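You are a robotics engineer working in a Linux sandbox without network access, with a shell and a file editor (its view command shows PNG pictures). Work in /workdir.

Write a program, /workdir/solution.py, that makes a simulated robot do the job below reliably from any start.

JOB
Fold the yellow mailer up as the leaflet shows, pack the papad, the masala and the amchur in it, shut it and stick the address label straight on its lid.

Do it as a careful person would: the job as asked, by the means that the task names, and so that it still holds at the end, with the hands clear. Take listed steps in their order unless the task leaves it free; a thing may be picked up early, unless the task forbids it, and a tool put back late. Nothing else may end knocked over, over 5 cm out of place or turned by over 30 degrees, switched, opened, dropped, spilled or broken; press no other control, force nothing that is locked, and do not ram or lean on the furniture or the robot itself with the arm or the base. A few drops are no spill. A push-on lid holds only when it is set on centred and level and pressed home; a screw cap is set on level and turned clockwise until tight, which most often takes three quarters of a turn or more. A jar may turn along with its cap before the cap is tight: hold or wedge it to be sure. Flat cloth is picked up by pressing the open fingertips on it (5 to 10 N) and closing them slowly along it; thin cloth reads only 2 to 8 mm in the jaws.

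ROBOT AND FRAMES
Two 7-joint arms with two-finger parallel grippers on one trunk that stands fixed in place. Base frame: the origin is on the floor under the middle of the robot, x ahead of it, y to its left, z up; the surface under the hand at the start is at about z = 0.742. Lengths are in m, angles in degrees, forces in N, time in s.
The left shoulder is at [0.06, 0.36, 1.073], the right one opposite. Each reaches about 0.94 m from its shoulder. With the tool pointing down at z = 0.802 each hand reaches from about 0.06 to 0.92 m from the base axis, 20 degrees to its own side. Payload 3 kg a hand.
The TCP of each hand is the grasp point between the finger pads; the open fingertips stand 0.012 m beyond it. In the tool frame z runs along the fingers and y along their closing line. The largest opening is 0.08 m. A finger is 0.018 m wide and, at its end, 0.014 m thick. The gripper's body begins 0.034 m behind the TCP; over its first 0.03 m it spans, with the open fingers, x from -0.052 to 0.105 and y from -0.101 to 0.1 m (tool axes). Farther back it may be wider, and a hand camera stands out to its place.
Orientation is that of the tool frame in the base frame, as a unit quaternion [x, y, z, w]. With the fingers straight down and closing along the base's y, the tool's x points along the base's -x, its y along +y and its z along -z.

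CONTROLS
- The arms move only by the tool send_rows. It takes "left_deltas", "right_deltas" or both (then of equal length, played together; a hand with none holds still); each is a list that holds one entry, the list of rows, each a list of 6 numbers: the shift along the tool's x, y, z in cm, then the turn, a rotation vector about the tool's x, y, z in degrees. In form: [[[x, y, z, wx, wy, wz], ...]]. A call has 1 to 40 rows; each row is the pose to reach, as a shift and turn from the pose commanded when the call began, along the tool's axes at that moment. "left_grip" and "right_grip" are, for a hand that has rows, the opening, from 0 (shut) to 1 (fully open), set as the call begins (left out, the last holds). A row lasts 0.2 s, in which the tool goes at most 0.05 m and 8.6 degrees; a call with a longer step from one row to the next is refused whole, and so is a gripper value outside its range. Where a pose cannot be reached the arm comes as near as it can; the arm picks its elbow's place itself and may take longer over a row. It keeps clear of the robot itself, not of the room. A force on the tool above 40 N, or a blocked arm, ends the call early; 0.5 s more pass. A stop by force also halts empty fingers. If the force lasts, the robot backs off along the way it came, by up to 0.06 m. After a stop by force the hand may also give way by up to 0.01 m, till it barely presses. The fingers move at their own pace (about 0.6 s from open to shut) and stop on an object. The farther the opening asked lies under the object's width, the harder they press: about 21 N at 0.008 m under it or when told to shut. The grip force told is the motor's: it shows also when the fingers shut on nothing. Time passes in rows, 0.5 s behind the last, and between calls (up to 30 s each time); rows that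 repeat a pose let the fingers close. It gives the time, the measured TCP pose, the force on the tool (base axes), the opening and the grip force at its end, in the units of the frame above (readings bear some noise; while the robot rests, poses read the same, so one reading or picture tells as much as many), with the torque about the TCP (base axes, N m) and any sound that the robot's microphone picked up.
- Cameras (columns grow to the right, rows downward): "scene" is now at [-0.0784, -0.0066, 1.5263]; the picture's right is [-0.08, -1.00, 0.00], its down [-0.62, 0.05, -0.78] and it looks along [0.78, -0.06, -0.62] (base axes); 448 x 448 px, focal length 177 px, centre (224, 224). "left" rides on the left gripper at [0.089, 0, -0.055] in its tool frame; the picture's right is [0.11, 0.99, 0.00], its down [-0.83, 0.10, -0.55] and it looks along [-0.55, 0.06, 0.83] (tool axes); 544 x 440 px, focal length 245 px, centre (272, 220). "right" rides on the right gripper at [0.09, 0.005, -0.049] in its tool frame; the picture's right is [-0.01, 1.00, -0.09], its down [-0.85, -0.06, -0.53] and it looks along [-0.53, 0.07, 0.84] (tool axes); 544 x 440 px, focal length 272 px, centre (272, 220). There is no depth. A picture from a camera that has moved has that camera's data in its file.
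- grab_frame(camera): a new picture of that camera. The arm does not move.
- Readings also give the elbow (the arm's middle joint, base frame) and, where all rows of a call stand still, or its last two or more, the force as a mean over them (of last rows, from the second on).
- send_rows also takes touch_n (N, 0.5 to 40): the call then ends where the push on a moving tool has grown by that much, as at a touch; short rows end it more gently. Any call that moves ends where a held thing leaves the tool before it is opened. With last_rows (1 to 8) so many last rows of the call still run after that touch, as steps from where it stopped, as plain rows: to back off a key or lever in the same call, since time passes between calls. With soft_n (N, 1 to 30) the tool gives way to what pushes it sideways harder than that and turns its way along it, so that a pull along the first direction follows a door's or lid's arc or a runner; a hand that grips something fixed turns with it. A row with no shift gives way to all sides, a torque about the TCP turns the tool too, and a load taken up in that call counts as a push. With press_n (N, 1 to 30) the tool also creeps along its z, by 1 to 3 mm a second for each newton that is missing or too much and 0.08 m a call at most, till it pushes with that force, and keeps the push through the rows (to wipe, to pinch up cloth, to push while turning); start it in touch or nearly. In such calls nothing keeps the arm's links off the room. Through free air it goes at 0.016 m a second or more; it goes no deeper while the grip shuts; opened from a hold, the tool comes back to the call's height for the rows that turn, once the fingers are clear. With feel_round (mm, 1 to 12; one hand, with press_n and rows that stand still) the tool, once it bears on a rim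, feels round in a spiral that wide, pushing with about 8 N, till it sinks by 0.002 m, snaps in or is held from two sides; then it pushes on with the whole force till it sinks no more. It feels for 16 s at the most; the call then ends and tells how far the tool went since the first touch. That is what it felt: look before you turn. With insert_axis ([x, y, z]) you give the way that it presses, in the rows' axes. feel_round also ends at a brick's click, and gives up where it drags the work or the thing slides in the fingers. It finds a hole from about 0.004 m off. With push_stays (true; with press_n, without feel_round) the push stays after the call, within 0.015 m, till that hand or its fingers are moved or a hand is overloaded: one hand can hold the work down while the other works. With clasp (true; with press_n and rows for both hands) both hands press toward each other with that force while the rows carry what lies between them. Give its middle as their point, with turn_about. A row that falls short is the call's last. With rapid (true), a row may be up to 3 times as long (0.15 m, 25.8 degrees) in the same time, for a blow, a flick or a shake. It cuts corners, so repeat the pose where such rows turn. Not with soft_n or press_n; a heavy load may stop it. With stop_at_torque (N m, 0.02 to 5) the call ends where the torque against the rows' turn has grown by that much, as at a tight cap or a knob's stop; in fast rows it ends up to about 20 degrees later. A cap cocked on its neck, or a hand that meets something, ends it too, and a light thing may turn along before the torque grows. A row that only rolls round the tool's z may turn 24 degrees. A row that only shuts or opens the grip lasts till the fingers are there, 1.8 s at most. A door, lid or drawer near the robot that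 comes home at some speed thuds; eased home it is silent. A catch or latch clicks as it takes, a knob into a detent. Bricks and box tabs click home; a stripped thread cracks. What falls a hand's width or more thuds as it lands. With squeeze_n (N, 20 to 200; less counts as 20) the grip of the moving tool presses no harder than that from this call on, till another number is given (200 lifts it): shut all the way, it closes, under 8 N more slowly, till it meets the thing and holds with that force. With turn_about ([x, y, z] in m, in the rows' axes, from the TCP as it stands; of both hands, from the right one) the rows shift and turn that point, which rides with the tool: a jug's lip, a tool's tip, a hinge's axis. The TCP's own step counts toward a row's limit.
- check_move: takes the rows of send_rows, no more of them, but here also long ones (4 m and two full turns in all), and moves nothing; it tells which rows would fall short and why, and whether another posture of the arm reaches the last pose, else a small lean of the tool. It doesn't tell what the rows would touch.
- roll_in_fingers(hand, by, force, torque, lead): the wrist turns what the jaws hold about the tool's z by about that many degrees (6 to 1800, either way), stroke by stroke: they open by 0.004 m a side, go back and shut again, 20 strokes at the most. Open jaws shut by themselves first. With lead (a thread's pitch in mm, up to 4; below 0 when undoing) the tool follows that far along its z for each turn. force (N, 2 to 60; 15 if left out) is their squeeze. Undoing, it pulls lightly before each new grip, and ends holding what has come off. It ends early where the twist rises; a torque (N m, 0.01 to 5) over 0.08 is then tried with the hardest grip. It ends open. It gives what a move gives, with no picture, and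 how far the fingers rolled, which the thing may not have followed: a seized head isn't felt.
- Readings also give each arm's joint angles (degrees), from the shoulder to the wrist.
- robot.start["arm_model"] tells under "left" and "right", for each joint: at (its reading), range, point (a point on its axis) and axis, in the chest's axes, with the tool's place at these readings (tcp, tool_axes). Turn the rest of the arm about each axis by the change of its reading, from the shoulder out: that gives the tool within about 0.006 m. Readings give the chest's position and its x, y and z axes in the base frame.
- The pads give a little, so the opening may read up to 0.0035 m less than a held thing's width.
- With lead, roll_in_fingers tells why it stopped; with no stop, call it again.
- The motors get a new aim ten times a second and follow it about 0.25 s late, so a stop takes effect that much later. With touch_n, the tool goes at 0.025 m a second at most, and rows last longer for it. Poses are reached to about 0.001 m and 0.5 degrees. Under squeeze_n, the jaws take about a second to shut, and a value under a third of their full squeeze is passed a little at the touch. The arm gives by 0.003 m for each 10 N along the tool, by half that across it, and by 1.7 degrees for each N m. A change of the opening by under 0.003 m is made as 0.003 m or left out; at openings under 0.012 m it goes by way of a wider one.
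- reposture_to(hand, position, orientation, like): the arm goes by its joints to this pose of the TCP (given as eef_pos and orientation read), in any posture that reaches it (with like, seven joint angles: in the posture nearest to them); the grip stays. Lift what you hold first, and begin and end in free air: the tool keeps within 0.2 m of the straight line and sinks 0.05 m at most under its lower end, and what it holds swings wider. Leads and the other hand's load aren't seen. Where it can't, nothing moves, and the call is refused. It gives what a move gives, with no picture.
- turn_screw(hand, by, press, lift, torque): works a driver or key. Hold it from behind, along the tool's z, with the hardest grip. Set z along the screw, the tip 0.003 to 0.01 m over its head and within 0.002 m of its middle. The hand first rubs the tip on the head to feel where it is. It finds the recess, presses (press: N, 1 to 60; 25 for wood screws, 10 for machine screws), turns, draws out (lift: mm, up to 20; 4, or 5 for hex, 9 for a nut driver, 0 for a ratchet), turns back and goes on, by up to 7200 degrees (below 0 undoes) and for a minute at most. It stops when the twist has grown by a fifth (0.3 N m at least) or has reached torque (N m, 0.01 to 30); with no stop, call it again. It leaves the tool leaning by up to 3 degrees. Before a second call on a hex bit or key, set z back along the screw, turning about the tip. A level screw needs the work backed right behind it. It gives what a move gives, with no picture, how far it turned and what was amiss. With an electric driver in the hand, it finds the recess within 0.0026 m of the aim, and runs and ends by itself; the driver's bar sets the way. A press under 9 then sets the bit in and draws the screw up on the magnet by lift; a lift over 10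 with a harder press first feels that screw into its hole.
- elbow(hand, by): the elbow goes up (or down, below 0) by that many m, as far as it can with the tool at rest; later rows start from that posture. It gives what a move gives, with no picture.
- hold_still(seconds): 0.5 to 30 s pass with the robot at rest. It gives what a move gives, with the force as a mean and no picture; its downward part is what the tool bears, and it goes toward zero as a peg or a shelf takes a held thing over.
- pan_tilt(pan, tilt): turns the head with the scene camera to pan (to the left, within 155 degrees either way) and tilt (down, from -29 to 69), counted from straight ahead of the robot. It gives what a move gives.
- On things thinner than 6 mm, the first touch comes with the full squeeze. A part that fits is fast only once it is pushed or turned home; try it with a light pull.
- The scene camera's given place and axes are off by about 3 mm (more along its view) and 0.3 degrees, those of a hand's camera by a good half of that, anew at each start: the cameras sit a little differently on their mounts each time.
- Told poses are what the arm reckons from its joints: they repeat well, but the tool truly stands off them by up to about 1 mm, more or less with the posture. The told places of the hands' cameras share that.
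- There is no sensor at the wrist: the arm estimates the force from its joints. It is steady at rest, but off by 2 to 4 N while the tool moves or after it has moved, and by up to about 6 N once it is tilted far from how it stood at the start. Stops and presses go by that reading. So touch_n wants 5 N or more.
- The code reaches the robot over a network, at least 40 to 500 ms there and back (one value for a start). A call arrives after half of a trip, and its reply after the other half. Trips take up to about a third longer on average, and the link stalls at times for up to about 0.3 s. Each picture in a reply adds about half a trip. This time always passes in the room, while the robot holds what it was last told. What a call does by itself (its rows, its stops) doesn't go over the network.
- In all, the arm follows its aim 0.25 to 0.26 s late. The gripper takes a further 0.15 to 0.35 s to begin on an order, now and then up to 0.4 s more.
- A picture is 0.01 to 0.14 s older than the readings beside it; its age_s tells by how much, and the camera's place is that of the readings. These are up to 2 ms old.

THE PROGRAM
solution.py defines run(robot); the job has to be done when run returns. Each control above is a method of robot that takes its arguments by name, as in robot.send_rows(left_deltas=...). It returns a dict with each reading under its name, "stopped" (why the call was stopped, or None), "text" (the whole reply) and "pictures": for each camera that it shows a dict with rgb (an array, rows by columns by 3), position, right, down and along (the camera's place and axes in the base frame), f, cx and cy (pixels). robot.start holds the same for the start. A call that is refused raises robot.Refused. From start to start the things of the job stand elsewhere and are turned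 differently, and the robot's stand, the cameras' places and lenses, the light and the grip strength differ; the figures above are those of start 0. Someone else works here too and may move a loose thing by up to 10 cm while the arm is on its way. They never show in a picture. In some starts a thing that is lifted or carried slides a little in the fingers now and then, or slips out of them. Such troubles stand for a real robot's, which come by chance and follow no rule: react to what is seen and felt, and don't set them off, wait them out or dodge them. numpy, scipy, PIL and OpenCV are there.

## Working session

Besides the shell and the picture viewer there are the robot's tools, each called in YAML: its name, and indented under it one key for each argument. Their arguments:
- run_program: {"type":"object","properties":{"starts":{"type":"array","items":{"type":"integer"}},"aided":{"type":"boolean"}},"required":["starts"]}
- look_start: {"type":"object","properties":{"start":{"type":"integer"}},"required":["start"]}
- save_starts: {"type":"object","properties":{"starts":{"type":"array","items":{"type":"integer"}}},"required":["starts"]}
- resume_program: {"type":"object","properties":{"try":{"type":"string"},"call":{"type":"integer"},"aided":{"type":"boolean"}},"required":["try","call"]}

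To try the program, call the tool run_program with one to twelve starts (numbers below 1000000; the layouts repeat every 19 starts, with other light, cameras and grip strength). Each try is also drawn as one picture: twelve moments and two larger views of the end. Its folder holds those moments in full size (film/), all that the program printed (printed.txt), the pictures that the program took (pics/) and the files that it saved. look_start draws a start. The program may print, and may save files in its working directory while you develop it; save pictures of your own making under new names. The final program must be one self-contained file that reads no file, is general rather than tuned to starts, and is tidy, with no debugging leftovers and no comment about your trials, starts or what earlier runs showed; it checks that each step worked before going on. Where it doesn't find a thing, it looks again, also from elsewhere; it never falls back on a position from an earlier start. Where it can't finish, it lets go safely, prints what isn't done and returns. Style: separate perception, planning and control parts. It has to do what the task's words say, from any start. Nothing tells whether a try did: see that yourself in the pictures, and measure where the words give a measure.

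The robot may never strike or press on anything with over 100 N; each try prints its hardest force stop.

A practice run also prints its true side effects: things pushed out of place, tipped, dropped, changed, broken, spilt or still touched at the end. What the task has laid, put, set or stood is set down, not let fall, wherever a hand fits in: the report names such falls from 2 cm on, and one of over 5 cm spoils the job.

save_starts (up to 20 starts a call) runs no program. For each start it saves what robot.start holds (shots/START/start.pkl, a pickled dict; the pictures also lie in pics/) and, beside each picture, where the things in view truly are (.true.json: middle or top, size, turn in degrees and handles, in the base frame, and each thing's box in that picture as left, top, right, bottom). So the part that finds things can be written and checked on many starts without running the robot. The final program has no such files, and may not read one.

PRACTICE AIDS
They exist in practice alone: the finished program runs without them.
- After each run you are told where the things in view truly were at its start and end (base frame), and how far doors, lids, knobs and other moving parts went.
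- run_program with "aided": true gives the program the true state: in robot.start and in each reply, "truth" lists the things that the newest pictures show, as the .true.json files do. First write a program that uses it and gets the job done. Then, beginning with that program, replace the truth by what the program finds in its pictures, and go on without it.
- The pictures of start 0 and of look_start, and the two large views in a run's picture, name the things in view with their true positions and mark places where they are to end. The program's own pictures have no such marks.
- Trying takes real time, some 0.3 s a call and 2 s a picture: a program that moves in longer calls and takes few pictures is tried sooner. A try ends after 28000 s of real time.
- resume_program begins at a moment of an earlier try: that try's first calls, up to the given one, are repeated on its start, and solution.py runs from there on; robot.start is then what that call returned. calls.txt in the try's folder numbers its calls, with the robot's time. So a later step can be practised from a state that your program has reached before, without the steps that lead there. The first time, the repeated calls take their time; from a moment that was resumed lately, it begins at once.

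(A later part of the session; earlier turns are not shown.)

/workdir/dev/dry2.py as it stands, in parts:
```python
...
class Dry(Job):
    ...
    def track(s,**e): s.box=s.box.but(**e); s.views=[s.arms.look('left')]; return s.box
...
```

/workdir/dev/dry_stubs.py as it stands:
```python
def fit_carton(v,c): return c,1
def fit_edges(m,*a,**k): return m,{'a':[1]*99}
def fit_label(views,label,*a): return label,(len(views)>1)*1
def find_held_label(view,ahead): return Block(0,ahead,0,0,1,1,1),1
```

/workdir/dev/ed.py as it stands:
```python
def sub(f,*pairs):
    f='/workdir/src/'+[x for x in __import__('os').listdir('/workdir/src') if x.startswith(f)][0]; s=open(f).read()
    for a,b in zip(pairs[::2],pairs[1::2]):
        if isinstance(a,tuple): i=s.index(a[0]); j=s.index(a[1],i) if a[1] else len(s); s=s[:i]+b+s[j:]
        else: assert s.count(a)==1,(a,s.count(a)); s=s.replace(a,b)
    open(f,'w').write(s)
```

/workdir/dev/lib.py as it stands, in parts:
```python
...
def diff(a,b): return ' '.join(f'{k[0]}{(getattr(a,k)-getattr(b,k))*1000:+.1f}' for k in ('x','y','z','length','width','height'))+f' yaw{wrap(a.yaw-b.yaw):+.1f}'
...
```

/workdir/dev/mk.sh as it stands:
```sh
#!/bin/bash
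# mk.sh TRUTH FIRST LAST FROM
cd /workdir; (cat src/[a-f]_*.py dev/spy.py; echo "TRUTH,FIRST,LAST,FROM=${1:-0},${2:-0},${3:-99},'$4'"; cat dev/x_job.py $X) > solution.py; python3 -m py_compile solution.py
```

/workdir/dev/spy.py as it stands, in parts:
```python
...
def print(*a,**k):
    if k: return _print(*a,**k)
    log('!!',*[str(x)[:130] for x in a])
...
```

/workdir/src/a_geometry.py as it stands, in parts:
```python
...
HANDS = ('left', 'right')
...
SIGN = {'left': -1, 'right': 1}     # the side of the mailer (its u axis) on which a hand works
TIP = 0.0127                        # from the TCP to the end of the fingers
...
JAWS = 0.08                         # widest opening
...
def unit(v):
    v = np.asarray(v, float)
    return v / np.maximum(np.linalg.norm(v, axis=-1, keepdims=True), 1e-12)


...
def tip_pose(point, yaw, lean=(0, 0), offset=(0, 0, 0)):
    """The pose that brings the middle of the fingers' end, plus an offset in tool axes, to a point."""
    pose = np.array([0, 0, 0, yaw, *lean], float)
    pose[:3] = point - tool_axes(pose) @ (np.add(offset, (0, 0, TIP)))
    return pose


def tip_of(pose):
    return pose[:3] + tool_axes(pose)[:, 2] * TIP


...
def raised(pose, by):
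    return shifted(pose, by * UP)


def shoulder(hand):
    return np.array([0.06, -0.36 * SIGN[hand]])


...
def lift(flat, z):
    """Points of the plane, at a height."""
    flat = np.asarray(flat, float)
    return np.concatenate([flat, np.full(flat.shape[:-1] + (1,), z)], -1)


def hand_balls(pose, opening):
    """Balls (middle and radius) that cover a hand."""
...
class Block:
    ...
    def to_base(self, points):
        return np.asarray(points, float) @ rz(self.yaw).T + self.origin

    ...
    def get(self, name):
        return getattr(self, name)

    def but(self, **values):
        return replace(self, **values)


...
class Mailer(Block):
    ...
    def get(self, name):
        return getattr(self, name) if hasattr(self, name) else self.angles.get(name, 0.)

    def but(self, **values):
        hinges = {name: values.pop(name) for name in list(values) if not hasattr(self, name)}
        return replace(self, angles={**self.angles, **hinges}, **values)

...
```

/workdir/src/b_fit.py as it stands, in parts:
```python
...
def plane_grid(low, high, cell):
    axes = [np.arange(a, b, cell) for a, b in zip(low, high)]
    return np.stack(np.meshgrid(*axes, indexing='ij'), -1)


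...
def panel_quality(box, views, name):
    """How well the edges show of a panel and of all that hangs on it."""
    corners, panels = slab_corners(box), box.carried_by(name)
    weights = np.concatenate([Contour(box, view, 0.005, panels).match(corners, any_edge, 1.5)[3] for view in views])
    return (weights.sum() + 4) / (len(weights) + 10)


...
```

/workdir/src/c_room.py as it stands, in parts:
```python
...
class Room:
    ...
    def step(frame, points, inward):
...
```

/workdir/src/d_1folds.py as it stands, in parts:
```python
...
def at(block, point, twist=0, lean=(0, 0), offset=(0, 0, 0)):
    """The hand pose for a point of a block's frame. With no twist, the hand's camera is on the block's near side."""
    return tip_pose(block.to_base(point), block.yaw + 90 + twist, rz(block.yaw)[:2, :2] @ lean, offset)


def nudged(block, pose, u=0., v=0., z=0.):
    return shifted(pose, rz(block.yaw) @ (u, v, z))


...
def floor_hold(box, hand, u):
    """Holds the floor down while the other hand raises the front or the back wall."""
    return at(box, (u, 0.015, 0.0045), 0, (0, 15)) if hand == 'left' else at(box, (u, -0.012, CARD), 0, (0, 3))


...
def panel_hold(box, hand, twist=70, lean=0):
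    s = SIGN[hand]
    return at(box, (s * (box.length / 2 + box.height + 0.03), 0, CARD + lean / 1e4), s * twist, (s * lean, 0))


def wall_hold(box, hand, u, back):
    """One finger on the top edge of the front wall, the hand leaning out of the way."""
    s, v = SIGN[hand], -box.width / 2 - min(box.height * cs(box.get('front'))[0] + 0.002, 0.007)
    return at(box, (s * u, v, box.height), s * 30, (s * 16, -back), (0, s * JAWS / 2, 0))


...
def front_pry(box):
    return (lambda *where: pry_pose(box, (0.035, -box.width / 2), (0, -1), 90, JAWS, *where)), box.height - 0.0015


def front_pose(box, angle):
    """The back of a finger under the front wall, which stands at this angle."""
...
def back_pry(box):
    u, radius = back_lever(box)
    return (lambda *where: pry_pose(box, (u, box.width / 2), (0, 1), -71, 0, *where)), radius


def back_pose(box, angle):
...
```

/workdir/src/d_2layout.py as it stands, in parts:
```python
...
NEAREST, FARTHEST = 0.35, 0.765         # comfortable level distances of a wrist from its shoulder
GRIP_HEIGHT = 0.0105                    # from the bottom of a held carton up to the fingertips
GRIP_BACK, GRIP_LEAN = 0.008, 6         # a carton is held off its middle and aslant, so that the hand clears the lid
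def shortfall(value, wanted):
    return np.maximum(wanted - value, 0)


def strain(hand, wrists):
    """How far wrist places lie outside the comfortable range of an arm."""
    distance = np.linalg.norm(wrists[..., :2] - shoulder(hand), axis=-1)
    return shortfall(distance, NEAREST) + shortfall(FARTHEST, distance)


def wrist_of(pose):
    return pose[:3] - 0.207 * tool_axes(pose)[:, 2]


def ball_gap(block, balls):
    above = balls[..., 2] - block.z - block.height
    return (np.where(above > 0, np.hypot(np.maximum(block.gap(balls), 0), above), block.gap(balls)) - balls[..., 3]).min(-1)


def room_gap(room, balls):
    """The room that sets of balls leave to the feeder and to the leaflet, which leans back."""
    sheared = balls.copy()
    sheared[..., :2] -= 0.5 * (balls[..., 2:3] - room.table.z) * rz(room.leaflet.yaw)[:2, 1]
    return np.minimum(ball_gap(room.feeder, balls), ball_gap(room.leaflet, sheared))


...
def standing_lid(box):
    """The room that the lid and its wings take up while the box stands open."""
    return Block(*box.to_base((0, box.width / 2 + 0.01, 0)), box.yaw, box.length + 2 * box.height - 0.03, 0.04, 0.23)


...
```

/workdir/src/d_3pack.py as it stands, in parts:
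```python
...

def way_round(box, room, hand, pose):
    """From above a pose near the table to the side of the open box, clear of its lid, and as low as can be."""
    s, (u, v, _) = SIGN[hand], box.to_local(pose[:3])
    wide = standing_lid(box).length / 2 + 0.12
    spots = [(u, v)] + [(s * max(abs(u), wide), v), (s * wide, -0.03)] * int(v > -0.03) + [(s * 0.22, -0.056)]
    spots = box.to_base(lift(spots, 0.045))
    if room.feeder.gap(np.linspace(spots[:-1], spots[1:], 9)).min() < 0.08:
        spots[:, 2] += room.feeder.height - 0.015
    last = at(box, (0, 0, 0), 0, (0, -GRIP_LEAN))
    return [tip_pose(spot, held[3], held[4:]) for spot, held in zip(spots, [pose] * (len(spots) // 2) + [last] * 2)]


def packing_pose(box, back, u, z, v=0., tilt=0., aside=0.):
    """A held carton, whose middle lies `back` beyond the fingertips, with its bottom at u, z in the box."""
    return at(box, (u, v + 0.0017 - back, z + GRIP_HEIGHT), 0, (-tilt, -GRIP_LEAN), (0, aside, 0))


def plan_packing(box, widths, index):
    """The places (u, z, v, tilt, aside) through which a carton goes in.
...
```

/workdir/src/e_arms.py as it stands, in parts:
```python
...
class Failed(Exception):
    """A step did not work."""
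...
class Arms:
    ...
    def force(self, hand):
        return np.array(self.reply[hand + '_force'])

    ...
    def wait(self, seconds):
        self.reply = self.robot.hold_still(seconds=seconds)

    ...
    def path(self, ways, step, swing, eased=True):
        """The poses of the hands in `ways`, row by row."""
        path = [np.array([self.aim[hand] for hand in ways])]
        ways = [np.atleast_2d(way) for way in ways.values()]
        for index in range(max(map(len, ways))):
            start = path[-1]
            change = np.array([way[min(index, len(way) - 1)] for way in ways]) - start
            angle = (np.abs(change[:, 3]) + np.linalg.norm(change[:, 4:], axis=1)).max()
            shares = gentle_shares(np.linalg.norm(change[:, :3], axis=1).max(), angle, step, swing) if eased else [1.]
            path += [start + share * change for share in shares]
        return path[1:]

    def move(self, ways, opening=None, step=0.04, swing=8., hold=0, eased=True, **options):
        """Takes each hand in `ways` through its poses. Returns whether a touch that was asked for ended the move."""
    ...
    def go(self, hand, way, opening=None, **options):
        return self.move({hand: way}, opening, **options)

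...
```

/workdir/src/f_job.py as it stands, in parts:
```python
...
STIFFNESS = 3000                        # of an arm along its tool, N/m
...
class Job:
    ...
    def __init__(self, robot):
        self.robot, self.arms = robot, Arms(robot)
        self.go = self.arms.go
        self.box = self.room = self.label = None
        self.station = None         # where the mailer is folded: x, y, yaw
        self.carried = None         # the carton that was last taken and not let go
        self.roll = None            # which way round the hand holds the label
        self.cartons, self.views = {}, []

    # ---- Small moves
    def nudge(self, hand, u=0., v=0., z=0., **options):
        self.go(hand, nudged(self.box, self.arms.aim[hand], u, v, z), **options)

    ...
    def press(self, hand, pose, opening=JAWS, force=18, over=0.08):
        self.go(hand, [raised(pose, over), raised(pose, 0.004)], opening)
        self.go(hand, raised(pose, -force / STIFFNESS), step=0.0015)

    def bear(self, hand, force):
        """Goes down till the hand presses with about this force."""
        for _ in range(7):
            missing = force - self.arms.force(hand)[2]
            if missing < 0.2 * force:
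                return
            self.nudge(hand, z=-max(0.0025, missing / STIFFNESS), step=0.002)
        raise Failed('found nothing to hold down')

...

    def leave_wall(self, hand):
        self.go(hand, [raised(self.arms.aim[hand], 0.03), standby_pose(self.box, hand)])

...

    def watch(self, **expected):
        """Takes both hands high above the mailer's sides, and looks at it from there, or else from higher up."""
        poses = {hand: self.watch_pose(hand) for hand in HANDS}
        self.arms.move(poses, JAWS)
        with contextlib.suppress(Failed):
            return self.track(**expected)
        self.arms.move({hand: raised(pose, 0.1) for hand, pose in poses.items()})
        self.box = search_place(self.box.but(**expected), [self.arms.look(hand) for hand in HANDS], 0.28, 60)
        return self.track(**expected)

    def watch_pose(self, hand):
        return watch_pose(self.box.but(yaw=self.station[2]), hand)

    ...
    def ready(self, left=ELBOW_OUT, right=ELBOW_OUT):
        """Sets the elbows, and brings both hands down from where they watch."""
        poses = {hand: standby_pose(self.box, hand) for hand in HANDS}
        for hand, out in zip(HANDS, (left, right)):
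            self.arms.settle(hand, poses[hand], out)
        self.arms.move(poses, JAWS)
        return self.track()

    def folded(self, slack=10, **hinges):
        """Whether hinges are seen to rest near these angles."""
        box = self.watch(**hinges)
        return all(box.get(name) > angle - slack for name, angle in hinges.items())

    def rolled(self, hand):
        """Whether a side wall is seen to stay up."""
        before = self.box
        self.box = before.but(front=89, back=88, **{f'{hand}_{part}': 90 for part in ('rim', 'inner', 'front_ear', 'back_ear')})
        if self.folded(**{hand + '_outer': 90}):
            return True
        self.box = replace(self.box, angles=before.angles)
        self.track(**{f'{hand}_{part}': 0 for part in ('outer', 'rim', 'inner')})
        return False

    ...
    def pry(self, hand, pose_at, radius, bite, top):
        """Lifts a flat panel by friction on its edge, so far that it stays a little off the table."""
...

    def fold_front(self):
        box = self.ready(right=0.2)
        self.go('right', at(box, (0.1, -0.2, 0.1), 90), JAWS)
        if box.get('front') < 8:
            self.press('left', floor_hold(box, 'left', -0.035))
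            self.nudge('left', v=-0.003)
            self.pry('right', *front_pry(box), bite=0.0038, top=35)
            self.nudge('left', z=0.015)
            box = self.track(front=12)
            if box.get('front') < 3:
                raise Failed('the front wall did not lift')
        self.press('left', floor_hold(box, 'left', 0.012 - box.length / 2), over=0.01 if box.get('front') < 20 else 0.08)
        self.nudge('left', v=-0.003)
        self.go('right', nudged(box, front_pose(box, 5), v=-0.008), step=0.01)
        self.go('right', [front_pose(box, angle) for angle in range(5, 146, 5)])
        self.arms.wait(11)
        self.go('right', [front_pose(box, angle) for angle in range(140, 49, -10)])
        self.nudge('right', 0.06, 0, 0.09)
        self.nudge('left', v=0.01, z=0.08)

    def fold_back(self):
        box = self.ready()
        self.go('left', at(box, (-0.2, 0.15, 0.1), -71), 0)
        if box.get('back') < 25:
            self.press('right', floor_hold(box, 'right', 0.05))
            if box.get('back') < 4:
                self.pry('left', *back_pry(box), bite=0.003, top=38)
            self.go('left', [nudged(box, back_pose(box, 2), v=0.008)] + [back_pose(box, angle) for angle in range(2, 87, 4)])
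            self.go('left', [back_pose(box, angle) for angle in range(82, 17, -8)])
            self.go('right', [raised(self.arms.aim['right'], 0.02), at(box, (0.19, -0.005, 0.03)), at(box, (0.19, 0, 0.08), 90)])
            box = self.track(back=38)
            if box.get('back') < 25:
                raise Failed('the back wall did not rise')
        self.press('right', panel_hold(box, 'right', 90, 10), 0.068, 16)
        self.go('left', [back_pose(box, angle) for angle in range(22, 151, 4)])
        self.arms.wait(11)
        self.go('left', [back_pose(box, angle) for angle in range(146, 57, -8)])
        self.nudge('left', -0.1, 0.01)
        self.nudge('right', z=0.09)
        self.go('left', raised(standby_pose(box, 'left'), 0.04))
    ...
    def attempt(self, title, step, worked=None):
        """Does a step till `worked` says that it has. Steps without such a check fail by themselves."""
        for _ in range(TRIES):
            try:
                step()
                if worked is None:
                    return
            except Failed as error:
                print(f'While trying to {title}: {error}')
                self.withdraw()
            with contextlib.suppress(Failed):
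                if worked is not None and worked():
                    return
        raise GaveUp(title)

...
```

```bash
cd /workdir && python3 - <<'P'
exec(open('dev/ed.py').read())
sub('f_',
"""        self.roll = None            # which way round the hand holds the label
""","""        self.roll = None            # which way round the hand holds the label
        self.troubled = False       # whether something went wrong in the last step
""",
("    def bear(self","    def leave_wall"),'''    def bear(self, hand, force, play=0.004):
        """Goes down till the hand presses with about this force, but not if it sinks by more than `play`."""
        lowest = self.arms.pose(hand)[2] - play
        for _ in range(7):
            missing = force - self.arms.force(hand)[2]
            if missing < 0.2 * force:
                return
            if self.arms.pose(hand)[2] < lowest:
                break
            self.nudge(hand, z=-max(0.0025, missing / STIFFNESS), step=0.002)
        raise Failed('found nothing to hold down')

    def hold_floor(self, u, over=0.08):
        self.press('left', floor_hold(self.box, 'left', u), force=20, over=over)
        self.nudge('left', v=-0.003)
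        self.bear('left', 26)

    def hold_wall(self, hand, u, back=10):
        pose = wall_hold(self.box, hand, u, back)
        self.go(hand, [raised(pose, 0.03), raised(pose, 0.005)], JAWS)
        self.bear(hand, 6, 0.01)
        self.nudge(hand, v=0.0025, step=0.002)
        self.bear(hand, 20)

''',
("    def folded(self","    def rolled"),'''    def folded(self, slack=10, **hinges):
        """Whether hinges are seen to rest near these angles. After trouble, they have to be seen clearly."""
        box = self.watch(0.06 * ('front' in hinges), **hinges)
        return all(box.get(name) > angle - slack and panel_quality(box, self.views, name) > 0.6 * self.troubled
                   for name, angle in hinges.items())

''',
("    def watch(self","        self.arms.move(poses, JAWS)\n        with"),'''    def watch(self, ahead=0., **expected):
        """Takes both hands high above the mailer's sides, and looks at it from there, or else from higher up.

        Unless they go `ahead`, their cameras see the standing front wall edge-on.
        """
        poses = {hand: nudged(self.box, self.watch_pose(hand), v=ahead) for hand in HANDS}
''',
("    def fold_front(self","        self.arms.wait(11)\n        self.go('left', [back"),'''    def fold_front(self):
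        box = self.ready(right=0.2)
        self.go('right', at(box, (0.1, -0.2, 0.1), 90), JAWS)
        if box.get('front') < 6:
            self.hold_floor(-0.035)
            self.pry('right', *front_pry(box), bite=0.0038, top=35)
            self.nudge('left', z=0.018)
            box = self.track(front=12)
            if box.get('front') < 3:
                raise Failed('the front wall did not lift')
        self.hold_floor(0.012 - box.length / 2, 0.01 if box.get('front') < 20 else 0.08)
        self.go('right', nudged(box, front_pose(box, 5), v=-0.008), step=0.01)
        self.go('right', [front_pose(box, angle) for angle in range(5, 91, 5)])
        self.box = box.but(front=86)
        box = self.track()
        self.go('right', [front_pose(box, angle) for angle in range(95, 146, 5)])
        self.arms.wait(11)
        self.go('right', [front_pose(box, angle) for angle in range(140, 49, -10)])
        self.nudge('right', 0.06, 0, 0.09)
        self.nudge('left', v=0.01, z=0.085)

    def fold_back(self):
        """First so far that the lid's weight cannot tip the mailer; then, held from the side, all the way."""
        box = self.ready()
        self.go('left', at(box, (-0.2, 0.15, 0.1), -71), 0)
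        if box.get('back') < 36:
            self.press('right', floor_hold(box, 'right', 0.05))
            if box.get('back') < 4:
                self.pry('left', *back_pry(box), bite=0.003, top=38)
            self.go('left', [nudged(box, back_pose(box, 2), v=0.008)] + [back_pose(box, angle) for angle in range(2, 87, 4)])
            self.arms.wait(9)
            self.go('left', [back_pose(box, angle) for angle in range(80, 31, -8)])
            self.go('right', [raised(self.arms.aim['right'], 0.02), at(box, (0.19, -0.005, 0.03)), at(box, (0.19, 0, 0.08), 90)])
            box = self.track(back=42)
            if box.get('back') < 22:
                raise Failed('the back wall did not rise')
        self.press('right', panel_hold(box, 'right', 90, 10), 0.068, 16)
        self.go('left', [back_pose(box, angle) for angle in range(30, 151, 4)])
''',
"""            try:
                step()
                if worked is None:
                    return
            except Failed as error:
                print(f'While trying to {title}: {error}')
""","""            try:
                self.troubled = False
                step()
                if worked is None:
                    return
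            except Failed as error:
                self.troubled = True
                print(f'While trying to {title}: {error}')
""")
sub('d_2',
"def ball_gap(block",'''def within_reach(hand, pose):
    """Leans a hand that points down toward its shoulder, about the fingertips, where the arm would be stretched."""
    arm = wrist_of(pose) - lift(shoulder(hand), SHOULDER_HEIGHT)
    excess = min(np.linalg.norm(arm) - STRETCHED, 0.05)
    if excess <= 0 or np.linalg.norm(pose[4:]) > 40:
        return pose
    return tip_pose(tip_of(pose), pose[3], pose[4:] - math.degrees(excess / 0.21) * unit(arm[:2]))


def ball_gap(block''',
"GRIP_HEIGHT = 0.0105 ","SHOULDER_HEIGHT, STRETCHED = 1.073, 0.785\nGRIP_HEIGHT = 0.0105 ")
sub('e_',
"ways = [np.atleast_2d(way) for way in ways.values()]","ways = [[within_reach(hand, pose) for pose in np.atleast_2d(way)] for hand, way in ways.items()]")
sub('d_3',("def way_round","def packing_pose"),'''def way_round(box, room, hand, pose):
    """From above a pose near the table to the side of the open box: clear of its lid and the room, short, and low."""
    s, lid = SIGN[hand], standing_lid(box)
    start, end = raised(pose, 0.035), at(box, (s * (lid.length / 2 + 0.11), -0.04, 0.045), 0, (0, -GRIP_LEAN))
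    spots = box.to_base(lift(plane_grid((0.14, 0.06), (0.35, 0.31), 0.04).reshape(-1, 2) * (s, 1), 0.045 + TIP))
    middles = [(start + end) / 2] + [np.r_[spot, turned] for spot in spots for turned in np.linspace(start[3:], end[3:], 3)]

    def cost(way):
        poses = np.linspace(way[:-1], way[1:], 7).reshape(-1, 6)
        balls = np.array([np.vstack([hand_balls(pose, 0.04), np.r_[pose[:3], 0.04]]) for pose in poses])
        lack = (shortfall(room_gap(room, balls), 0.03) + shortfall(ball_gap(lid, balls), 0.02)
                + strain(hand, poses) / 3)
        return ((lack / 0.006) ** 2).mean() + np.linalg.norm(np.diff(way[:, :3], axis=0), axis=1).sum() / 0.1 + way[0, 2] / 0.04

    return list(min((raised(np.array([start, middle, end]), z) for middle in middles for z in (0, 0.07)), key=cost))


''')
P
export OMP_NUM_THREADS=1; time (CARD=1 python3 dev/dry2.py 17 9 13 7 & CARD=1 python3 dev/dry2.py 11 4 6 15; wait)
```

```text
11 [0.57, -0.14, -70.0] ear: l box/left_back_ear 0@10, l pilot/lid 2@10, l pilot/left_wing 2@10 | pack: l fing/right_rim 8@10, l fing/right_inner 8@10 | wing: r box/right_wing 0@7, l box/left_wing 0@7 | flap: r body/flap -10@6 | tuck: r body/flap -10@11, r box/flap 1@6, r body/lid -10@11, r belly/flap -14@11, r belly/lid -14@11, r l7/flap -2@11, r fing/flap 3@13 | lay_label: arm 11@12
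4 [0.52, 0.02, -65.0] back: l room -14@7, l box/flap 0@16 | ear: l box/left_back_ear 0@10, r room -21@3, l j6 1@4 | roll_side: r room -24@6 | pack: l fing/right_rim 8@10, l fing/right_inner 8@10, l fing/left_rim 8@10, l fing/left_inner 8@10, l body/left_rim 1@13 | wing: r box/right_wing 0@7, l box/left_wing 0@7 | flap: r body/flap -10@6 | tuck: r body/flap -10@11, r box/flap 1@6, r body/lid -10@11, r belly/flap -14@11, r belly/lid -12@11, r l7/flap -8@11, r fing/flap 5@13
6 [0.46, -0.06, -80.0] front: r j4 3@2 | ear: l box/left_back_ear 0@10, l pilot/left_wing 2@10, l j6 1@4 | pack: l j7 0@6, l REACH -127@5, l fing/right_rim 8@10, l fing/right_inner 8@10, l body/left_rim 1@10 | wing: r box/right_wing 0@7, l box/left_wing 0@7 | flap: r body/flap -10@6 | tuck: r body/flap -10@11, r box/flap 0@6, r body/lid -10@11, r belly/flap -14@11, r belly/lid -14@11, r l7/flap -3@11, r fing/flap 0@13
15 [0.45, -0.06, -70.0] front: r j4 2@2 | ear: l box/left_wing 2@10, l pilot/lid 2@10, l pilot/left_wing 1@10, l box/left_back_ear 1@10, l j3 0@14, l REACH -136@4, l j7 0@4, l fing/left_back_ear 7@4 | pack: l j7 1@13 | wing: l j7 1@11, l REACH -12@3, r box/right_wing 0@7, l box/left_wing 0@7 | flap: l j7 2@1, r body/flap -10@6 | tuck: r body/flap -10@11, r body/lid -10@11, r belly/flap -14@11, r belly/lid -14@13, r l7/flap 0@11, r fing/flap 6@13
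17 [0.47, -0.07, -65.0] back: l box/flap 2@16 | ear: l box/left_back_ear 0@10, l pilot/lid 2@10, l pilot/left_wing 2@10, l j7 0@17, l REACH -280@4 | pack: l j7 2@6, l fing/right_rim 8@10, l fing/right_inner 8@10, r body/left_rim 1@10 | wing: r box/right_wing 0@7, l box/left_wing 0@7 | flap: r body/flap -10@6 | tuck: r body/flap -10@11, r body/lid -10@11, r belly/flap -14@11, r belly/lid -10@11, r l7/flap -4@11, r fing/flap 8@13 | take_label: r j4 2@16, r room 5@18
9 [0.53, -0.04, -65.0] park: r room 1@3 | back: l box/flap 1@16 | ear: l box/left_back_ear 0@10, l j6 0@4 | pack: l fing/right_rim 8@10, l fing/right_inner 8@10, r body/left_rim 1@10, r room 0@5 | wing: r box/right_wing 0@7, l box/left_wing 0@7 | flap: r body/flap -10@6 | tuck: r body/flap -10@11, r box/flap 2@6, r body/lid -10@11, r belly/flap -14@11, r belly/lid -12@11, r l7/flap -6@11, r fing/flap 5@13
13 [0.68, 0.11, -75.0] ear: l box/left_back_ear 0@10, l pilot/lid 2@10, l pilot/left_wing 2@10 | pack: l fing/right_rim 8@10, l fing/right_inner 8@10 | wing: r box/right_wing 0@7, l box/left_wing 0@7 | flap: r body/flap -10@6 | tuck: r body/flap -10@11, r box/flap 0@6, r body/lid -10@11, r belly/flap -14@11, r belly/lid -14@11, r l7/flap -2@11, r fing/flap 1@13
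7 [0.53, -0.09, -65.0] park: l room -27@2 | back: l box/flap 0@16 | ear: l box/left_back_ear 0@10, l cam/left_front_ear 1@10, arm 12@11 | pack: l fing/right_rim 8@10, l fing/right_inner 8@10, l body/left_rim 1@13 | wing: r box/right_wing 0@7, l box/left_wing 0@7 | flap: r body/flap -10@6 | tuck: r body/flap -10@11, r box/flap 1@6, r body/lid -10@11, r belly/flap -14@11, r belly/lid -8@11, r l7/flap -7@11, r pilot/flap 0@7 | folded: r fing/flap 7@2
real	1m37.402s
user	3m2.860s
sys	0m2.857s
```

```bash
cd /workdir && dev/mk.sh 0 0 99
```

```text
(no output)
```

run_program:
  starts: [2,4,13,25,26,27,29,31,33,35,37,41]
  aided: true

```text
start 2: the program ran to its end; ended at 1052 s after 510 calls; force stops 0; side effects: none; picture: runs/072_start2/film.png
truly, at the start (base frame, m): yellow mailer middle [0.556, -0.086, 0.736], turned -105.0 degrees; papad middle [0.75, 0.143, 0.743], turned 168.0 degrees; yellow mailer inside top [0.56, -0.087, 0.737], turned -105.0 degrees; masala middle [0.517, 0.314, 0.745], turned 95.0 degrees; amchur middle [0.418, 0.195, 0.744], turned 73.0 degrees; address label middle [0.656, -0.449, 0.81], turned -117.0 degrees; yellow mailer right outer wall middle [0.524, -0.204, 0.736], turned to -0.0 degrees (shut 90.0, open 0.0); yellow mailer left inner wall middle [0.603, 0.089, 0.736], turned to 0.0 degrees (shut 90.0, open 0.0); yellow mailer right wall top middle [0.516, -0.233, 0.736], turned to -0.0 degrees (shut 90.0, open 0.0); yellow mailer right front ear middle [0.453, -0.176, 0.736], turned to -0.0 degrees (shut 90.0, open 0.0); yellow mailer right inner wall middle [0.509, -0.261, 0.736], turned to 0.0 degrees (shut 90.0, open 0.0); yellow mailer right back ear middle [0.6, -0.216, 0.736], turned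 to 0.0 degrees (shut 90.0, open 0.0); yellow mailer left wall top middle [0.596, 0.061, 0.736], turned to -0.0 degrees (shut 90.0, open 0.0); yellow mailer front wall middle [0.482, -0.066, 0.736], turned to 0.0 degrees (shut 90.0, open 0.0); yellow mailer back wall middle [0.631, -0.106, 0.736], turned to -0.0 degrees (shut 90.0, open 0.0); yellow mailer left front ear middle [0.512, 0.044, 0.736], turned to -0.0 degrees (shut 90.0, open 0.0)
truly, at the end (base frame, m): address label middle [0.508, -0.08, 0.789], turned -89.0 degrees; yellow mailer right wall top middle [0.508, -0.148, 0.789], turned to 93.9 degrees (shut 90.0, open 0.0); yellow mailer left wall top middle [0.493, 0.035, 0.79], turned to 78.7 degrees (shut 90.0, open 0.0); yellow mailer right lid wing middle [0.509, -0.14, 0.768], turned to 89.5 degrees (shut 90.0, open 0.0); yellow mailer right outer wall middle [0.508, -0.152, 0.763], turned to 89.5 degrees (shut 90.0, open 0.0); yellow mailer left lid wing middle [0.494, 0.027, 0.768], turned to 89.0 degrees (shut 90.0, open 0.0); yellow mailer left outer wall middle [0.492, 0.038, 0.763], turned to 89.6 degrees (shut 90.0, open 0.0); yellow mailer right inner wall middle [0.508, -0.145, 0.763], turned to 85.3 degrees (shut 90.0, open 0.0); yellow mailer left inner wall middle [0.493, 0.031, 0.765], turned to 100.4 degrees (shut 90.0, open 0.0); yellow mailer lid middle [0.501, -0.057, 0.787], turned to 91.5 degrees (shut 90.0, open 0.0); yellow mailer front wall middle [0.45, -0.061, 0.762], turned to 89.3 degrees (shut 90.0, open 0.0); yellow mailer tuck flap middle [0.453, -0.061, 0.762], turned to 88.0 degrees (shut 90.0, open 0.0); yellow mailer back wall middle [0.55, -0.053, 0.763], turned to 91.2 degrees (shut 90.0, open 0.0); label feeder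 middle [0.696, -0.469, 0.772], turned -117.0 degrees
truly, parts that move: yellow mailer right outer wall turns from 90 (shut) to 0 (open) degrees: -0 at the start, -1.3 to 90.5 on the way, 89.5 at the end; yellow mailer left inner wall turns from 90 (shut) to 0 (open) degrees: 0 at the start, 0 to 130.9 on the way, 100.4 at the end; yellow mailer right wall top turns from 90 (shut) to 0 (open) degrees: -0 at the start, -0.2 to 98.1 on the way, 93.9 at the end; yellow mailer right front ear turns from 90 (shut) to 0 (open) degrees: -0 at the start, -11.1 to 139.4 on the way, 89.4 at the end; yellow mailer right inner wall turns from 90 (shut) to 0 (open) degrees: 0 at the start, 0 to 109.3 on the way, 85.3 at the end; yellow mailer right back ear turns from 90 (shut) to 0 (open) degrees: 0 at the start, -6.7 to 137 on the way, 89.4 at the end; yellow mailer left wall top turns from 90 (shut) to 0 (open) degrees: -0 at the start, -0.1 to 79.9 on the way, 78.7 at the end; yellow mailer front wall turns from 90 (shut) to 0 (open) degrees: 0 at the start, 0 to 140 on the way, 89.3 at the end

start 4: the program ran to its end; ended at 505 s after 229 calls; force stops 4, the hardest at 65 N; side effects: none; picture: runs/072_start4/film.png
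truly, at the start (base frame, m): yellow mailer middle [0.449, -0.037, 0.738], turned -79.0 degrees; papad middle [0.577, 0.329, 0.745], turned -80.0 degrees; yellow mailer inside top [0.454, -0.036, 0.739], turned -79.0 degrees; masala middle [0.659, 0.22, 0.747], turned -43.0 degrees; amchur middle [0.477, 0.308, 0.747], turned 34.0 degrees; address label middle [0.526, -0.348, 0.812], turned -70.0 degrees; yellow mailer right outer wall middle [0.474, -0.163, 0.738], turned to -0.0 degrees (shut 90.0, open 0.0); yellow mailer right back ear middle [0.555, -0.135, 0.738], turned to 0.0 degrees (shut 90.0, open 0.0); yellow mailer right wall top middle [0.481, -0.198, 0.738], turned to -0.0 degrees (shut 90.0, open 0.0); yellow mailer right inner wall middle [0.487, -0.232, 0.738], turned to -0.0 degrees (shut 90.0, open 0.0); yellow mailer back wall middle [0.534, -0.02, 0.738], turned to -0.0 degrees (shut 90.0, open 0.0); yellow mailer right front ear middle [0.389, -0.168, 0.738], turned to -0.0 degrees (shut 90.0, open 0.0); yellow mailer right lid wing middle [0.639, -0.111, 0.738], turned to 0.0 degrees (shut 90.0, open 0.0); label feeder middle [0.569, -0.333, 0.774], turned -70.0 degrees; yellow mailer front wall middle [0.365, -0.053, 0.738], turned to -0.0 degrees (shut 90.0, open 0.0); yellow mailer lid middle [0.617, -0.004, 0.738], turned to -0.0 degrees (shut 90.0, open 0.0)
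truly, at the end (base frame, m): yellow mailer middle [0.518, 0.01, 0.738], turned -66.0 degrees; papad middle [0.579, 0.336, 0.745], turned -77.0 degrees; yellow mailer inside top [0.522, 0.012, 0.739], turned -66.0 degrees; masala middle [0.709, 0.292, 0.747], turned 10.0 degrees; amchur middle [0.46, 0.314, 0.747], turned -78.0 degrees; address label middle [0.534, -0.342, 0.812], turned -78.0 degrees; yellow mailer right lid wing middle [0.626, -0.061, 0.854], turned to 0.0 degrees (shut 90.0, open 0.0); yellow mailer left lid wing middle [0.536, 0.138, 0.854], turned to -0.9 degrees (shut 90.0, open 0.0); yellow mailer tuck flap middle [0.587, 0.041, 0.934], turned to -0.8 degrees (shut 90.0, open 0.0); yellow mailer left front ear middle [0.416, 0.092, 0.768], turned to -0.9 degrees (shut 90.0, open 0.0); yellow mailer right front ear middle [0.512, -0.121, 0.768], turned to -0.9 degrees (shut 90.0, open 0.0); yellow mailer lid middle [0.581, 0.039, 0.853], turned to 5.2 degrees (shut 90.0, open 0.0); yellow mailer right back ear middle [0.591, -0.064, 0.772], turned to 80.0 degrees (shut 90.0, open 0.0); yellow mailer left back ear middle [0.524, 0.141, 0.768], turned to -1.4 degrees (shut 90.0, open 0.0); yellow mailer right wall top middle [0.585, -0.14, 0.738], turned to -0.1 degrees (shut 90.0, open 0.0); yellow mailer right inner wall middle [0.599, -0.171, 0.738], turned to 0.1 degrees (shut 90.0, open 0.0)
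truly, parts that move: yellow mailer right outer wall turns from 90 (shut) to 0 (open) degrees: -0 at the start, -1.3 to -0 on the way, 0 at the end; yellow mailer right back ear turns from 90 (shut) to 0 (open) degrees: 0 at the start, -6.5 to 136.1 on the way, 80 at the end; yellow mailer right wall top turns from 90 (shut) to 0 (open) degrees: -0 at the start, -0.1 to 0.4 on the way, -0.1 at the end; yellow mailer right inner wall turns from 90 (shut) to 0 (open) degrees: -0 at the start, -0 to 0.6 on the way, 0.1 at the end; yellow mailer back wall turns from 90 (shut) to 0 (open) degrees: -0 at the start, -0 to 81.2 on the way, 80.2 at the end; yellow mailer right front ear turns from 90 (shut) to 0 (open) degrees: -0 at the start, -13.3 to -0 on the way, -0.9 at the end; yellow mailer right lid wing turns from 90 (shut) to 0 (open) degrees: 0 at the start, 0 to 0 on the way, 0 at the end; yellow mailer front wall turns from 90 (shut) to 0 (open) degrees: -0 at the start, -0 to 141.3 on the way, 81.9 at the end

start 13: the program ran to its end; ended at 1266 s after 595 calls; force stops 0; side effects: none; picture: runs/072_start13/film.png
truly, at the start (base frame, m): yellow mailer middle [0.721, -0.013, 0.733], turned 64.0 degrees; papad middle [0.802, 0.337, 0.741], turned 59.0 degrees; yellow mailer inside top [0.717, -0.012, 0.735], turned 64.0 degrees; masala middle [0.71, 0.343, 0.742], turned -147.0 degrees; amchur middle [0.718, 0.251, 0.742], turned -22.0 degrees; address label middle [0.636, -0.282, 0.807], turned -111.0 degrees; yellow mailer tuck flap middle [0.511, 0.087, 0.733], turned to -0.0 degrees (shut 90.0, open 0.0); yellow mailer right lid wing middle [0.618, 0.14, 0.733], turned to 0.0 degrees (shut 90.0, open 0.0); yellow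 mailer lid middle [0.578, 0.055, 0.733], turned to -0.0 degrees (shut 90.0, open 0.0); yellow mailer left back ear middle [0.605, -0.074, 0.733], turned to 0.0 degrees (shut 90.0, open 0.0); yellow mailer left wall top middle [0.659, -0.143, 0.733], turned to -0.0 degrees (shut 90.0, open 0.0); yellow mailer left inner wall middle [0.646, -0.17, 0.733], turned to 0.0 degrees (shut 90.0, open 0.0); yellow mailer left outer wall middle [0.672, -0.116, 0.733], turned to -0.0 degrees (shut 90.0, open 0.0); yellow mailer left lid wing middle [0.537, -0.03, 0.733], turned to 0.0 degrees (shut 90.0, open 0.0); yellow mailer right back ear middle [0.695, 0.115, 0.733], turned to 0.0 degrees (shut 90.0, open 0.0); label feeder middle [0.678, -0.298, 0.769], turned -111.0 degrees
truly, at the end (base frame, m): address label middle [0.694, 0.079, 0.788], turned -71.0 degrees; yellow mailer left wall top middle [0.658, 0.177, 0.788], turned to 84.5 degrees (shut 90.0, open 0.0); yellow mailer right wall top middle [0.713, 0.021, 0.788], turned to 92.4 degrees (shut 90.0, open 0.0); yellow mailer left lid wing middle [0.662, 0.169, 0.766], turned to 91.0 degrees (shut 90.0, open 0.0); yellow mailer left outer wall middle [0.657, 0.18, 0.761], turned to 89.5 degrees (shut 90.0, open 0.0); yellow mailer right lid wing middle [0.712, 0.03, 0.766], turned to 90.6 degrees (shut 90.0, open 0.0); yellow mailer right outer wall middle [0.715, 0.018, 0.761], turned to 89.5 degrees (shut 90.0, open 0.0); yellow mailer left inner wall middle [0.659, 0.173, 0.762], turned to 94.7 degrees (shut 90.0, open 0.0); yellow mailer right inner wall middle [0.712, 0.025, 0.761], turned to 86.8 degrees (shut 90.0, open 0.0); yellow mailer lid middle [0.686, 0.099, 0.786], turned to 91.5 degrees (shut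 90.0, open 0.0); yellow mailer front wall middle [0.636, 0.081, 0.76], turned to 89.4 degrees (shut 90.0, open 0.0); yellow mailer tuck flap middle [0.639, 0.082, 0.76], turned to 88.0 degrees (shut 90.0, open 0.0); yellow mailer back wall middle [0.735, 0.116, 0.761], turned to 90.8 degrees (shut 90.0, open 0.0); label feeder middle [0.678, -0.298, 0.769], turned -111.0 degrees; mailer leaflet middle [1.093, -0.07, 0.864], turned -95.0 degrees
truly, parts that move: yellow mailer tuck flap turns from 90 (shut) to 0 (open) degrees: -0 at the start, -0 to 126.9 on the way, 88 at the end; yellow mailer right lid wing turns from 90 (shut) to 0 (open) degrees: 0 at the start, 0 to 153.1 on the way, 90.6 at the end; yellow mailer lid turns from 90 (shut) to 0 (open) degrees: -0 at the start, -0 to 91.5 on the way, 91.5 at the end; yellow mailer left back ear turns from 90 (shut) to 0 (open) degrees: 0 at the start, -6.4 to 137.2 on the way, 89.5 at the end; yellow mailer left wall top turns from 90 (shut) to 0 (open) degrees: -0 at the start, -0.1 to 84.9 on the way, 84.5 at the end; yellow mailer left inner wall turns from 90 (shut) to 0 (open) degrees: 0 at the start, 0 to 129.4 on the way, 94.7 at the end; yellow mailer left outer wall turns from 90 (shut) to 0 (open) degrees: -0 at the start, -0 to 90.5 on the way, 89.5 at the end; yellow mailer left lid wing turns from 90 (shut) to 0 (open) degrees: 0 at the start, -1.4 to 154.4 on the way, 91 at the end

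start 25: the program ran to its end; ended at 1033 s after 519 calls; force stops 0; side effects: none; picture: runs/072_start25/film.png
truly, at the start (base frame, m): yellow mailer middle [0.46, 0.011, 0.733], turned -69.0 degrees; papad middle [0.339, 0.372, 0.741], turned -91.0 degrees; yellow mailer inside top [0.464, 0.013, 0.734], turned -69.0 degrees; masala middle [0.564, 0.322, 0.742], turned 120.0 degrees; amchur middle [0.515, 0.475, 0.742], turned -163.0 degrees; address label middle [0.7, -0.265, 0.807], turned -93.0 degrees; yellow mailer front wall middle [0.385, -0.018, 0.733], turned to 0.0 degrees (shut 90.0, open 0.0); yellow mailer left lid wing middle [0.571, 0.167, 0.733], turned to 0.0 degrees (shut 90.0, open 0.0); yellow mailer left inner wall middle [0.391, 0.188, 0.733], turned to -0.0 degrees (shut 90.0, open 0.0); yellow mailer right front ear middle [0.428, -0.123, 0.733], turned to -0.0 degrees (shut 90.0, open 0.0); yellow mailer left back ear middle [0.493, 0.146, 0.733], turned to 0.0 degrees (shut 90.0, open 0.0); yellow mailer right outer wall middle [0.505, -0.105, 0.733], turned to -0.0 degrees (shut 90.0, open 0.0); yellow mailer left wall top middle [0.403, 0.158, 0.733], turned to -0.0 degrees (shut 90.0, open 0.0); yellow mailer right wall top middle [0.517, -0.136, 0.733], turned to -0.0 degrees (shut 90.0, open 0.0); yellow mailer left front ear middle [0.345, 0.088, 0.733], turned to -0.0 degrees (shut 90.0, open 0.0); yellow mailer left outer wall middle [0.415, 0.127, 0.733], turned to -0.0 degrees (shut 90.0, open 0.0)
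truly, at the end (base frame, m): address label middle [0.482, -0.071, 0.792], turned -77.0 degrees; yellow mailer left wall top middle [0.45, 0.039, 0.793], turned to 82.5 degrees (shut 90.0, open 0.0); yellow mailer right wall top middle [0.493, -0.139, 0.792], turned to 91.8 degrees (shut 90.0, open 0.0); yellow mailer left lid wing middle [0.453, 0.031, 0.769], turned to 90.5 degrees (shut 90.0, open 0.0); yellow mailer right lid wing middle [0.492, -0.131, 0.769], turned to 89.0 degrees (shut 90.0, open 0.0); yellow mailer left outer wall middle [0.449, 0.042, 0.763], turned to 89.6 degrees (shut 90.0, open 0.0); yellow mailer right outer wall middle [0.494, -0.142, 0.763], turned to 89.5 degrees (shut 90.0, open 0.0); yellow mailer left inner wall middle [0.451, 0.036, 0.765], turned to 96.7 degrees (shut 90.0, open 0.0); yellow mailer right inner wall middle [0.492, -0.135, 0.763], turned to 87.5 degrees (shut 90.0, open 0.0); yellow mailer lid middle [0.472, -0.05, 0.79], turned to 91.5 degrees (shut 90.0, open 0.0); yellow mailer front wall middle [0.421, -0.062, 0.762], turned to 89.3 degrees (shut 90.0, open 0.0); yellow mailer tuck flap middle [0.424, -0.061, 0.762], turned to 88.1 degrees (shut 90.0, open 0.0); yellow mailer back wall middle [0.52, -0.038, 0.763], turned to 91.1 degrees (shut 90.0, open 0.0); label feeder middle [0.746, -0.267, 0.769], turned -93.0 degrees
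truly, parts that move: yellow mailer front wall turns from 90 (shut) to 0 (open) degrees: 0 at the start, 0 to 141.2 on the way, 89.3 at the end; yellow mailer left lid wing turns from 90 (shut) to 0 (open) degrees: 0 at the start, 0 to 153.1 on the way, 90.5 at the end; yellow mailer left inner wall turns from 90 (shut) to 0 (open) degrees: -0 at the start, -0 to 132.2 on the way, 96.7 at the end; yellow mailer right front ear turns from 90 (shut) to 0 (open) degrees: -0 at the start, -13.4 to 138.9 on the way, 89.4 at the end; yellow mailer left back ear turns from 90 (shut) to 0 (open) degrees: 0 at the start, -6.8 to 135.5 on the way, 89.4 at the end; yellow mailer right outer wall turns from 90 (shut) to 0 (open) degrees: -0 at the start, -1.5 to 90.5 on the way, 89.5 at the end; yellow mailer left wall top turns from 90 (shut) to 0 (open) degrees: -0 at the start, -0.1 to 82.7 on the way, 82.5 at the end; yellow mailer right wall top turns from 90 (shut) to 0 (open) degrees: -0 at the start, -0.2 to 92.3 on the way, 91.8 at the end

start 26: the program ran to its end; ended at 1257 s after 585 calls; force stops 0; side effects: none; picture: runs/072_start26/film.png
truly, at the start (base frame, m): yellow mailer middle [0.618, -0.073, 0.737], turned -139.0 degrees; papad middle [0.833, 0.246, 0.745], turned -178.0 degrees; yellow mailer inside top [0.621, -0.077, 0.738], turned -139.0 degrees; masala middle [0.527, 0.329, 0.745], turned -19.0 degrees; amchur middle [0.623, 0.155, 0.745], turned -63.0 degrees; address label middle [0.811, -0.42, 0.811], turned -82.0 degrees; yellow mailer right back ear middle [0.597, -0.206, 0.737], turned to 0.0 degrees (shut 90.0, open 0.0); yellow mailer right wall top middle [0.507, -0.171, 0.737], turned to 0.0 degrees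 (shut 90.0, open 0.0); yellow mailer right outer wall middle [0.533, -0.148, 0.737], turned to -0.0 degrees (shut 90.0, open 0.0); yellow mailer right inner wall middle [0.482, -0.193, 0.737], turned to 0.0 degrees (shut 90.0, open 0.0); yellow mailer right lid wing middle [0.662, -0.266, 0.737], turned to -0.0 degrees (shut 90.0, open 0.0); yellow mailer back wall middle [0.676, -0.139, 0.737], turned to 0.0 degrees (shut 90.0, open 0.0); yellow mailer lid middle [0.733, -0.204, 0.737], turned to 0.0 degrees (shut 90.0, open 0.0); yellow mailer right front ear middle [0.483, -0.077, 0.737], turned to -0.0 degrees (shut 90.0, open 0.0); yellow mailer front wall middle [0.56, -0.008, 0.737], turned to -0.0 degrees (shut 90.0, open 0.0); yellow mailer left front ear middle [0.639, 0.059, 0.737], turned to -0.0 degrees (shut 90.0, open 0.0)
truly, at the end (base frame, m): address label middle [0.542, -0.113, 0.798], turned -79.0 degrees; yellow mailer right wall top middle [0.554, -0.169, 0.799], turned to 80.4 degrees (shut 90.0, open 0.0); yellow mailer left wall top middle [0.521, -0.015, 0.8], turned to 78.4 degrees (shut 90.0, open 0.0); yellow mailer right lid wing middle [0.553, -0.16, 0.774], turned to 92.7 degrees (shut 90.0, open 0.0); yellow mailer right outer wall middle [0.555, -0.173, 0.768], turned to 89.6 degrees (shut 90.0, open 0.0); yellow mailer right inner wall middle [0.553, -0.166, 0.77], turned to 98.9 degrees (shut 90.0, open 0.0); yellow mailer left lid wing middle [0.524, -0.024, 0.774], turned to 92.8 degrees (shut 90.0, open 0.0); yellow mailer left outer wall middle [0.52, -0.012, 0.768], turned to 89.7 degrees (shut 90.0, open 0.0); yellow mailer left inner wall middle [0.522, -0.019, 0.77], turned to 100.8 degrees (shut 90.0, open 0.0); yellow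 mailer lid middle [0.538, -0.092, 0.796], turned to 91.5 degrees (shut 90.0, open 0.0); yellow mailer front wall middle [0.482, -0.104, 0.767], turned to 89.4 degrees (shut 90.0, open 0.0); yellow mailer back wall middle [0.592, -0.08, 0.768], turned to 90.9 degrees (shut 90.0, open 0.0); label feeder middle [0.855, -0.414, 0.773], turned -82.0 degrees
truly, parts that move: yellow mailer right back ear turns from 90 (shut) to 0 (open) degrees: 0 at the start, -6 to 137.8 on the way, 89.5 at the end; yellow mailer right wall top turns from 90 (shut) to 0 (open) degrees: 0 at the start, -0.2 to 99.2 on the way, 80.4 at the end; yellow mailer right outer wall turns from 90 (shut) to 0 (open) degrees: -0 at the start, -0.5 to 90.4 on the way, 89.6 at the end; yellow mailer right inner wall turns from 90 (shut) to 0 (open) degrees: 0 at the start, 0 to 108.9 on the way, 98.9 at the end; yellow mailer right lid wing turns from 90 (shut) to 0 (open) degrees: -0 at the start, -0 to 156.2 on the way, 92.7 at the end; yellow mailer back wall turns from 90 (shut) to 0 (open) degrees: 0 at the start, 0 to 91.2 on the way, 90.9 at the end; yellow mailer lid turns from 90 (shut) to 0 (open) degrees: 0 at the start, 0 to 91.5 on the way, 91.5 at the end; yellow mailer right front ear turns from 90 (shut) to 0 (open) degrees: -0 at the start, -13.5 to 140.2 on the way, 89.5 at the end

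start 27: the program ran to its end; ended at 957 s after 544 calls; force stops 0; side effects: none; picture: runs/072_start27/film.png
truly, at the start (base frame, m): yellow mailer middle [0.551, 0.026, 0.733], turned -74.0 degrees; papad middle [0.637, 0.237, 0.741], turned -68.0 degrees; yellow mailer inside top [0.555, 0.027, 0.735], turned -74.0 degrees; masala middle [0.648, 0.404, 0.742], turned 126.0 degrees; amchur middle [0.548, 0.358, 0.742], turned -1.0 degrees; address label middle [0.659, -0.322, 0.807], turned -44.0 degrees; yellow mailer right front ear middle [0.503, -0.095, 0.733], turned to -0.0 degrees (shut 90.0, open 0.0); yellow mailer right wall top middle [0.591, -0.109, 0.733], turned to -0.0 degrees (shut 90.0, open 0.0); yellow mailer right inner wall middle [0.599, -0.138, 0.733], turned to -0.0 degrees (shut 90.0, open 0.0); yellow mailer right outer wall middle [0.582, -0.08, 0.733], turned to -0.0 degrees (shut 90.0, open 0.0); yellow mailer front wall middle [0.473, 0.003, 0.733], turned to 0.0 degrees (shut 90.0, open 0.0); yellow mailer right back ear middle [0.657, -0.049, 0.733], turned to 0.0 degrees (shut 90.0, open 0.0); label feeder middle [0.691, -0.289, 0.769], turned -44.0 degrees; yellow mailer back wall middle [0.629, 0.049, 0.733], turned to -0.0 degrees (shut 90.0, open 0.0); yellow mailer left front ear middle [0.445, 0.101, 0.733], turned to -0.0 degrees (shut 90.0, open 0.0); yellow mailer left inner wall middle [0.502, 0.19, 0.733], turned to -0.0 degrees (shut 90.0, open 0.0)
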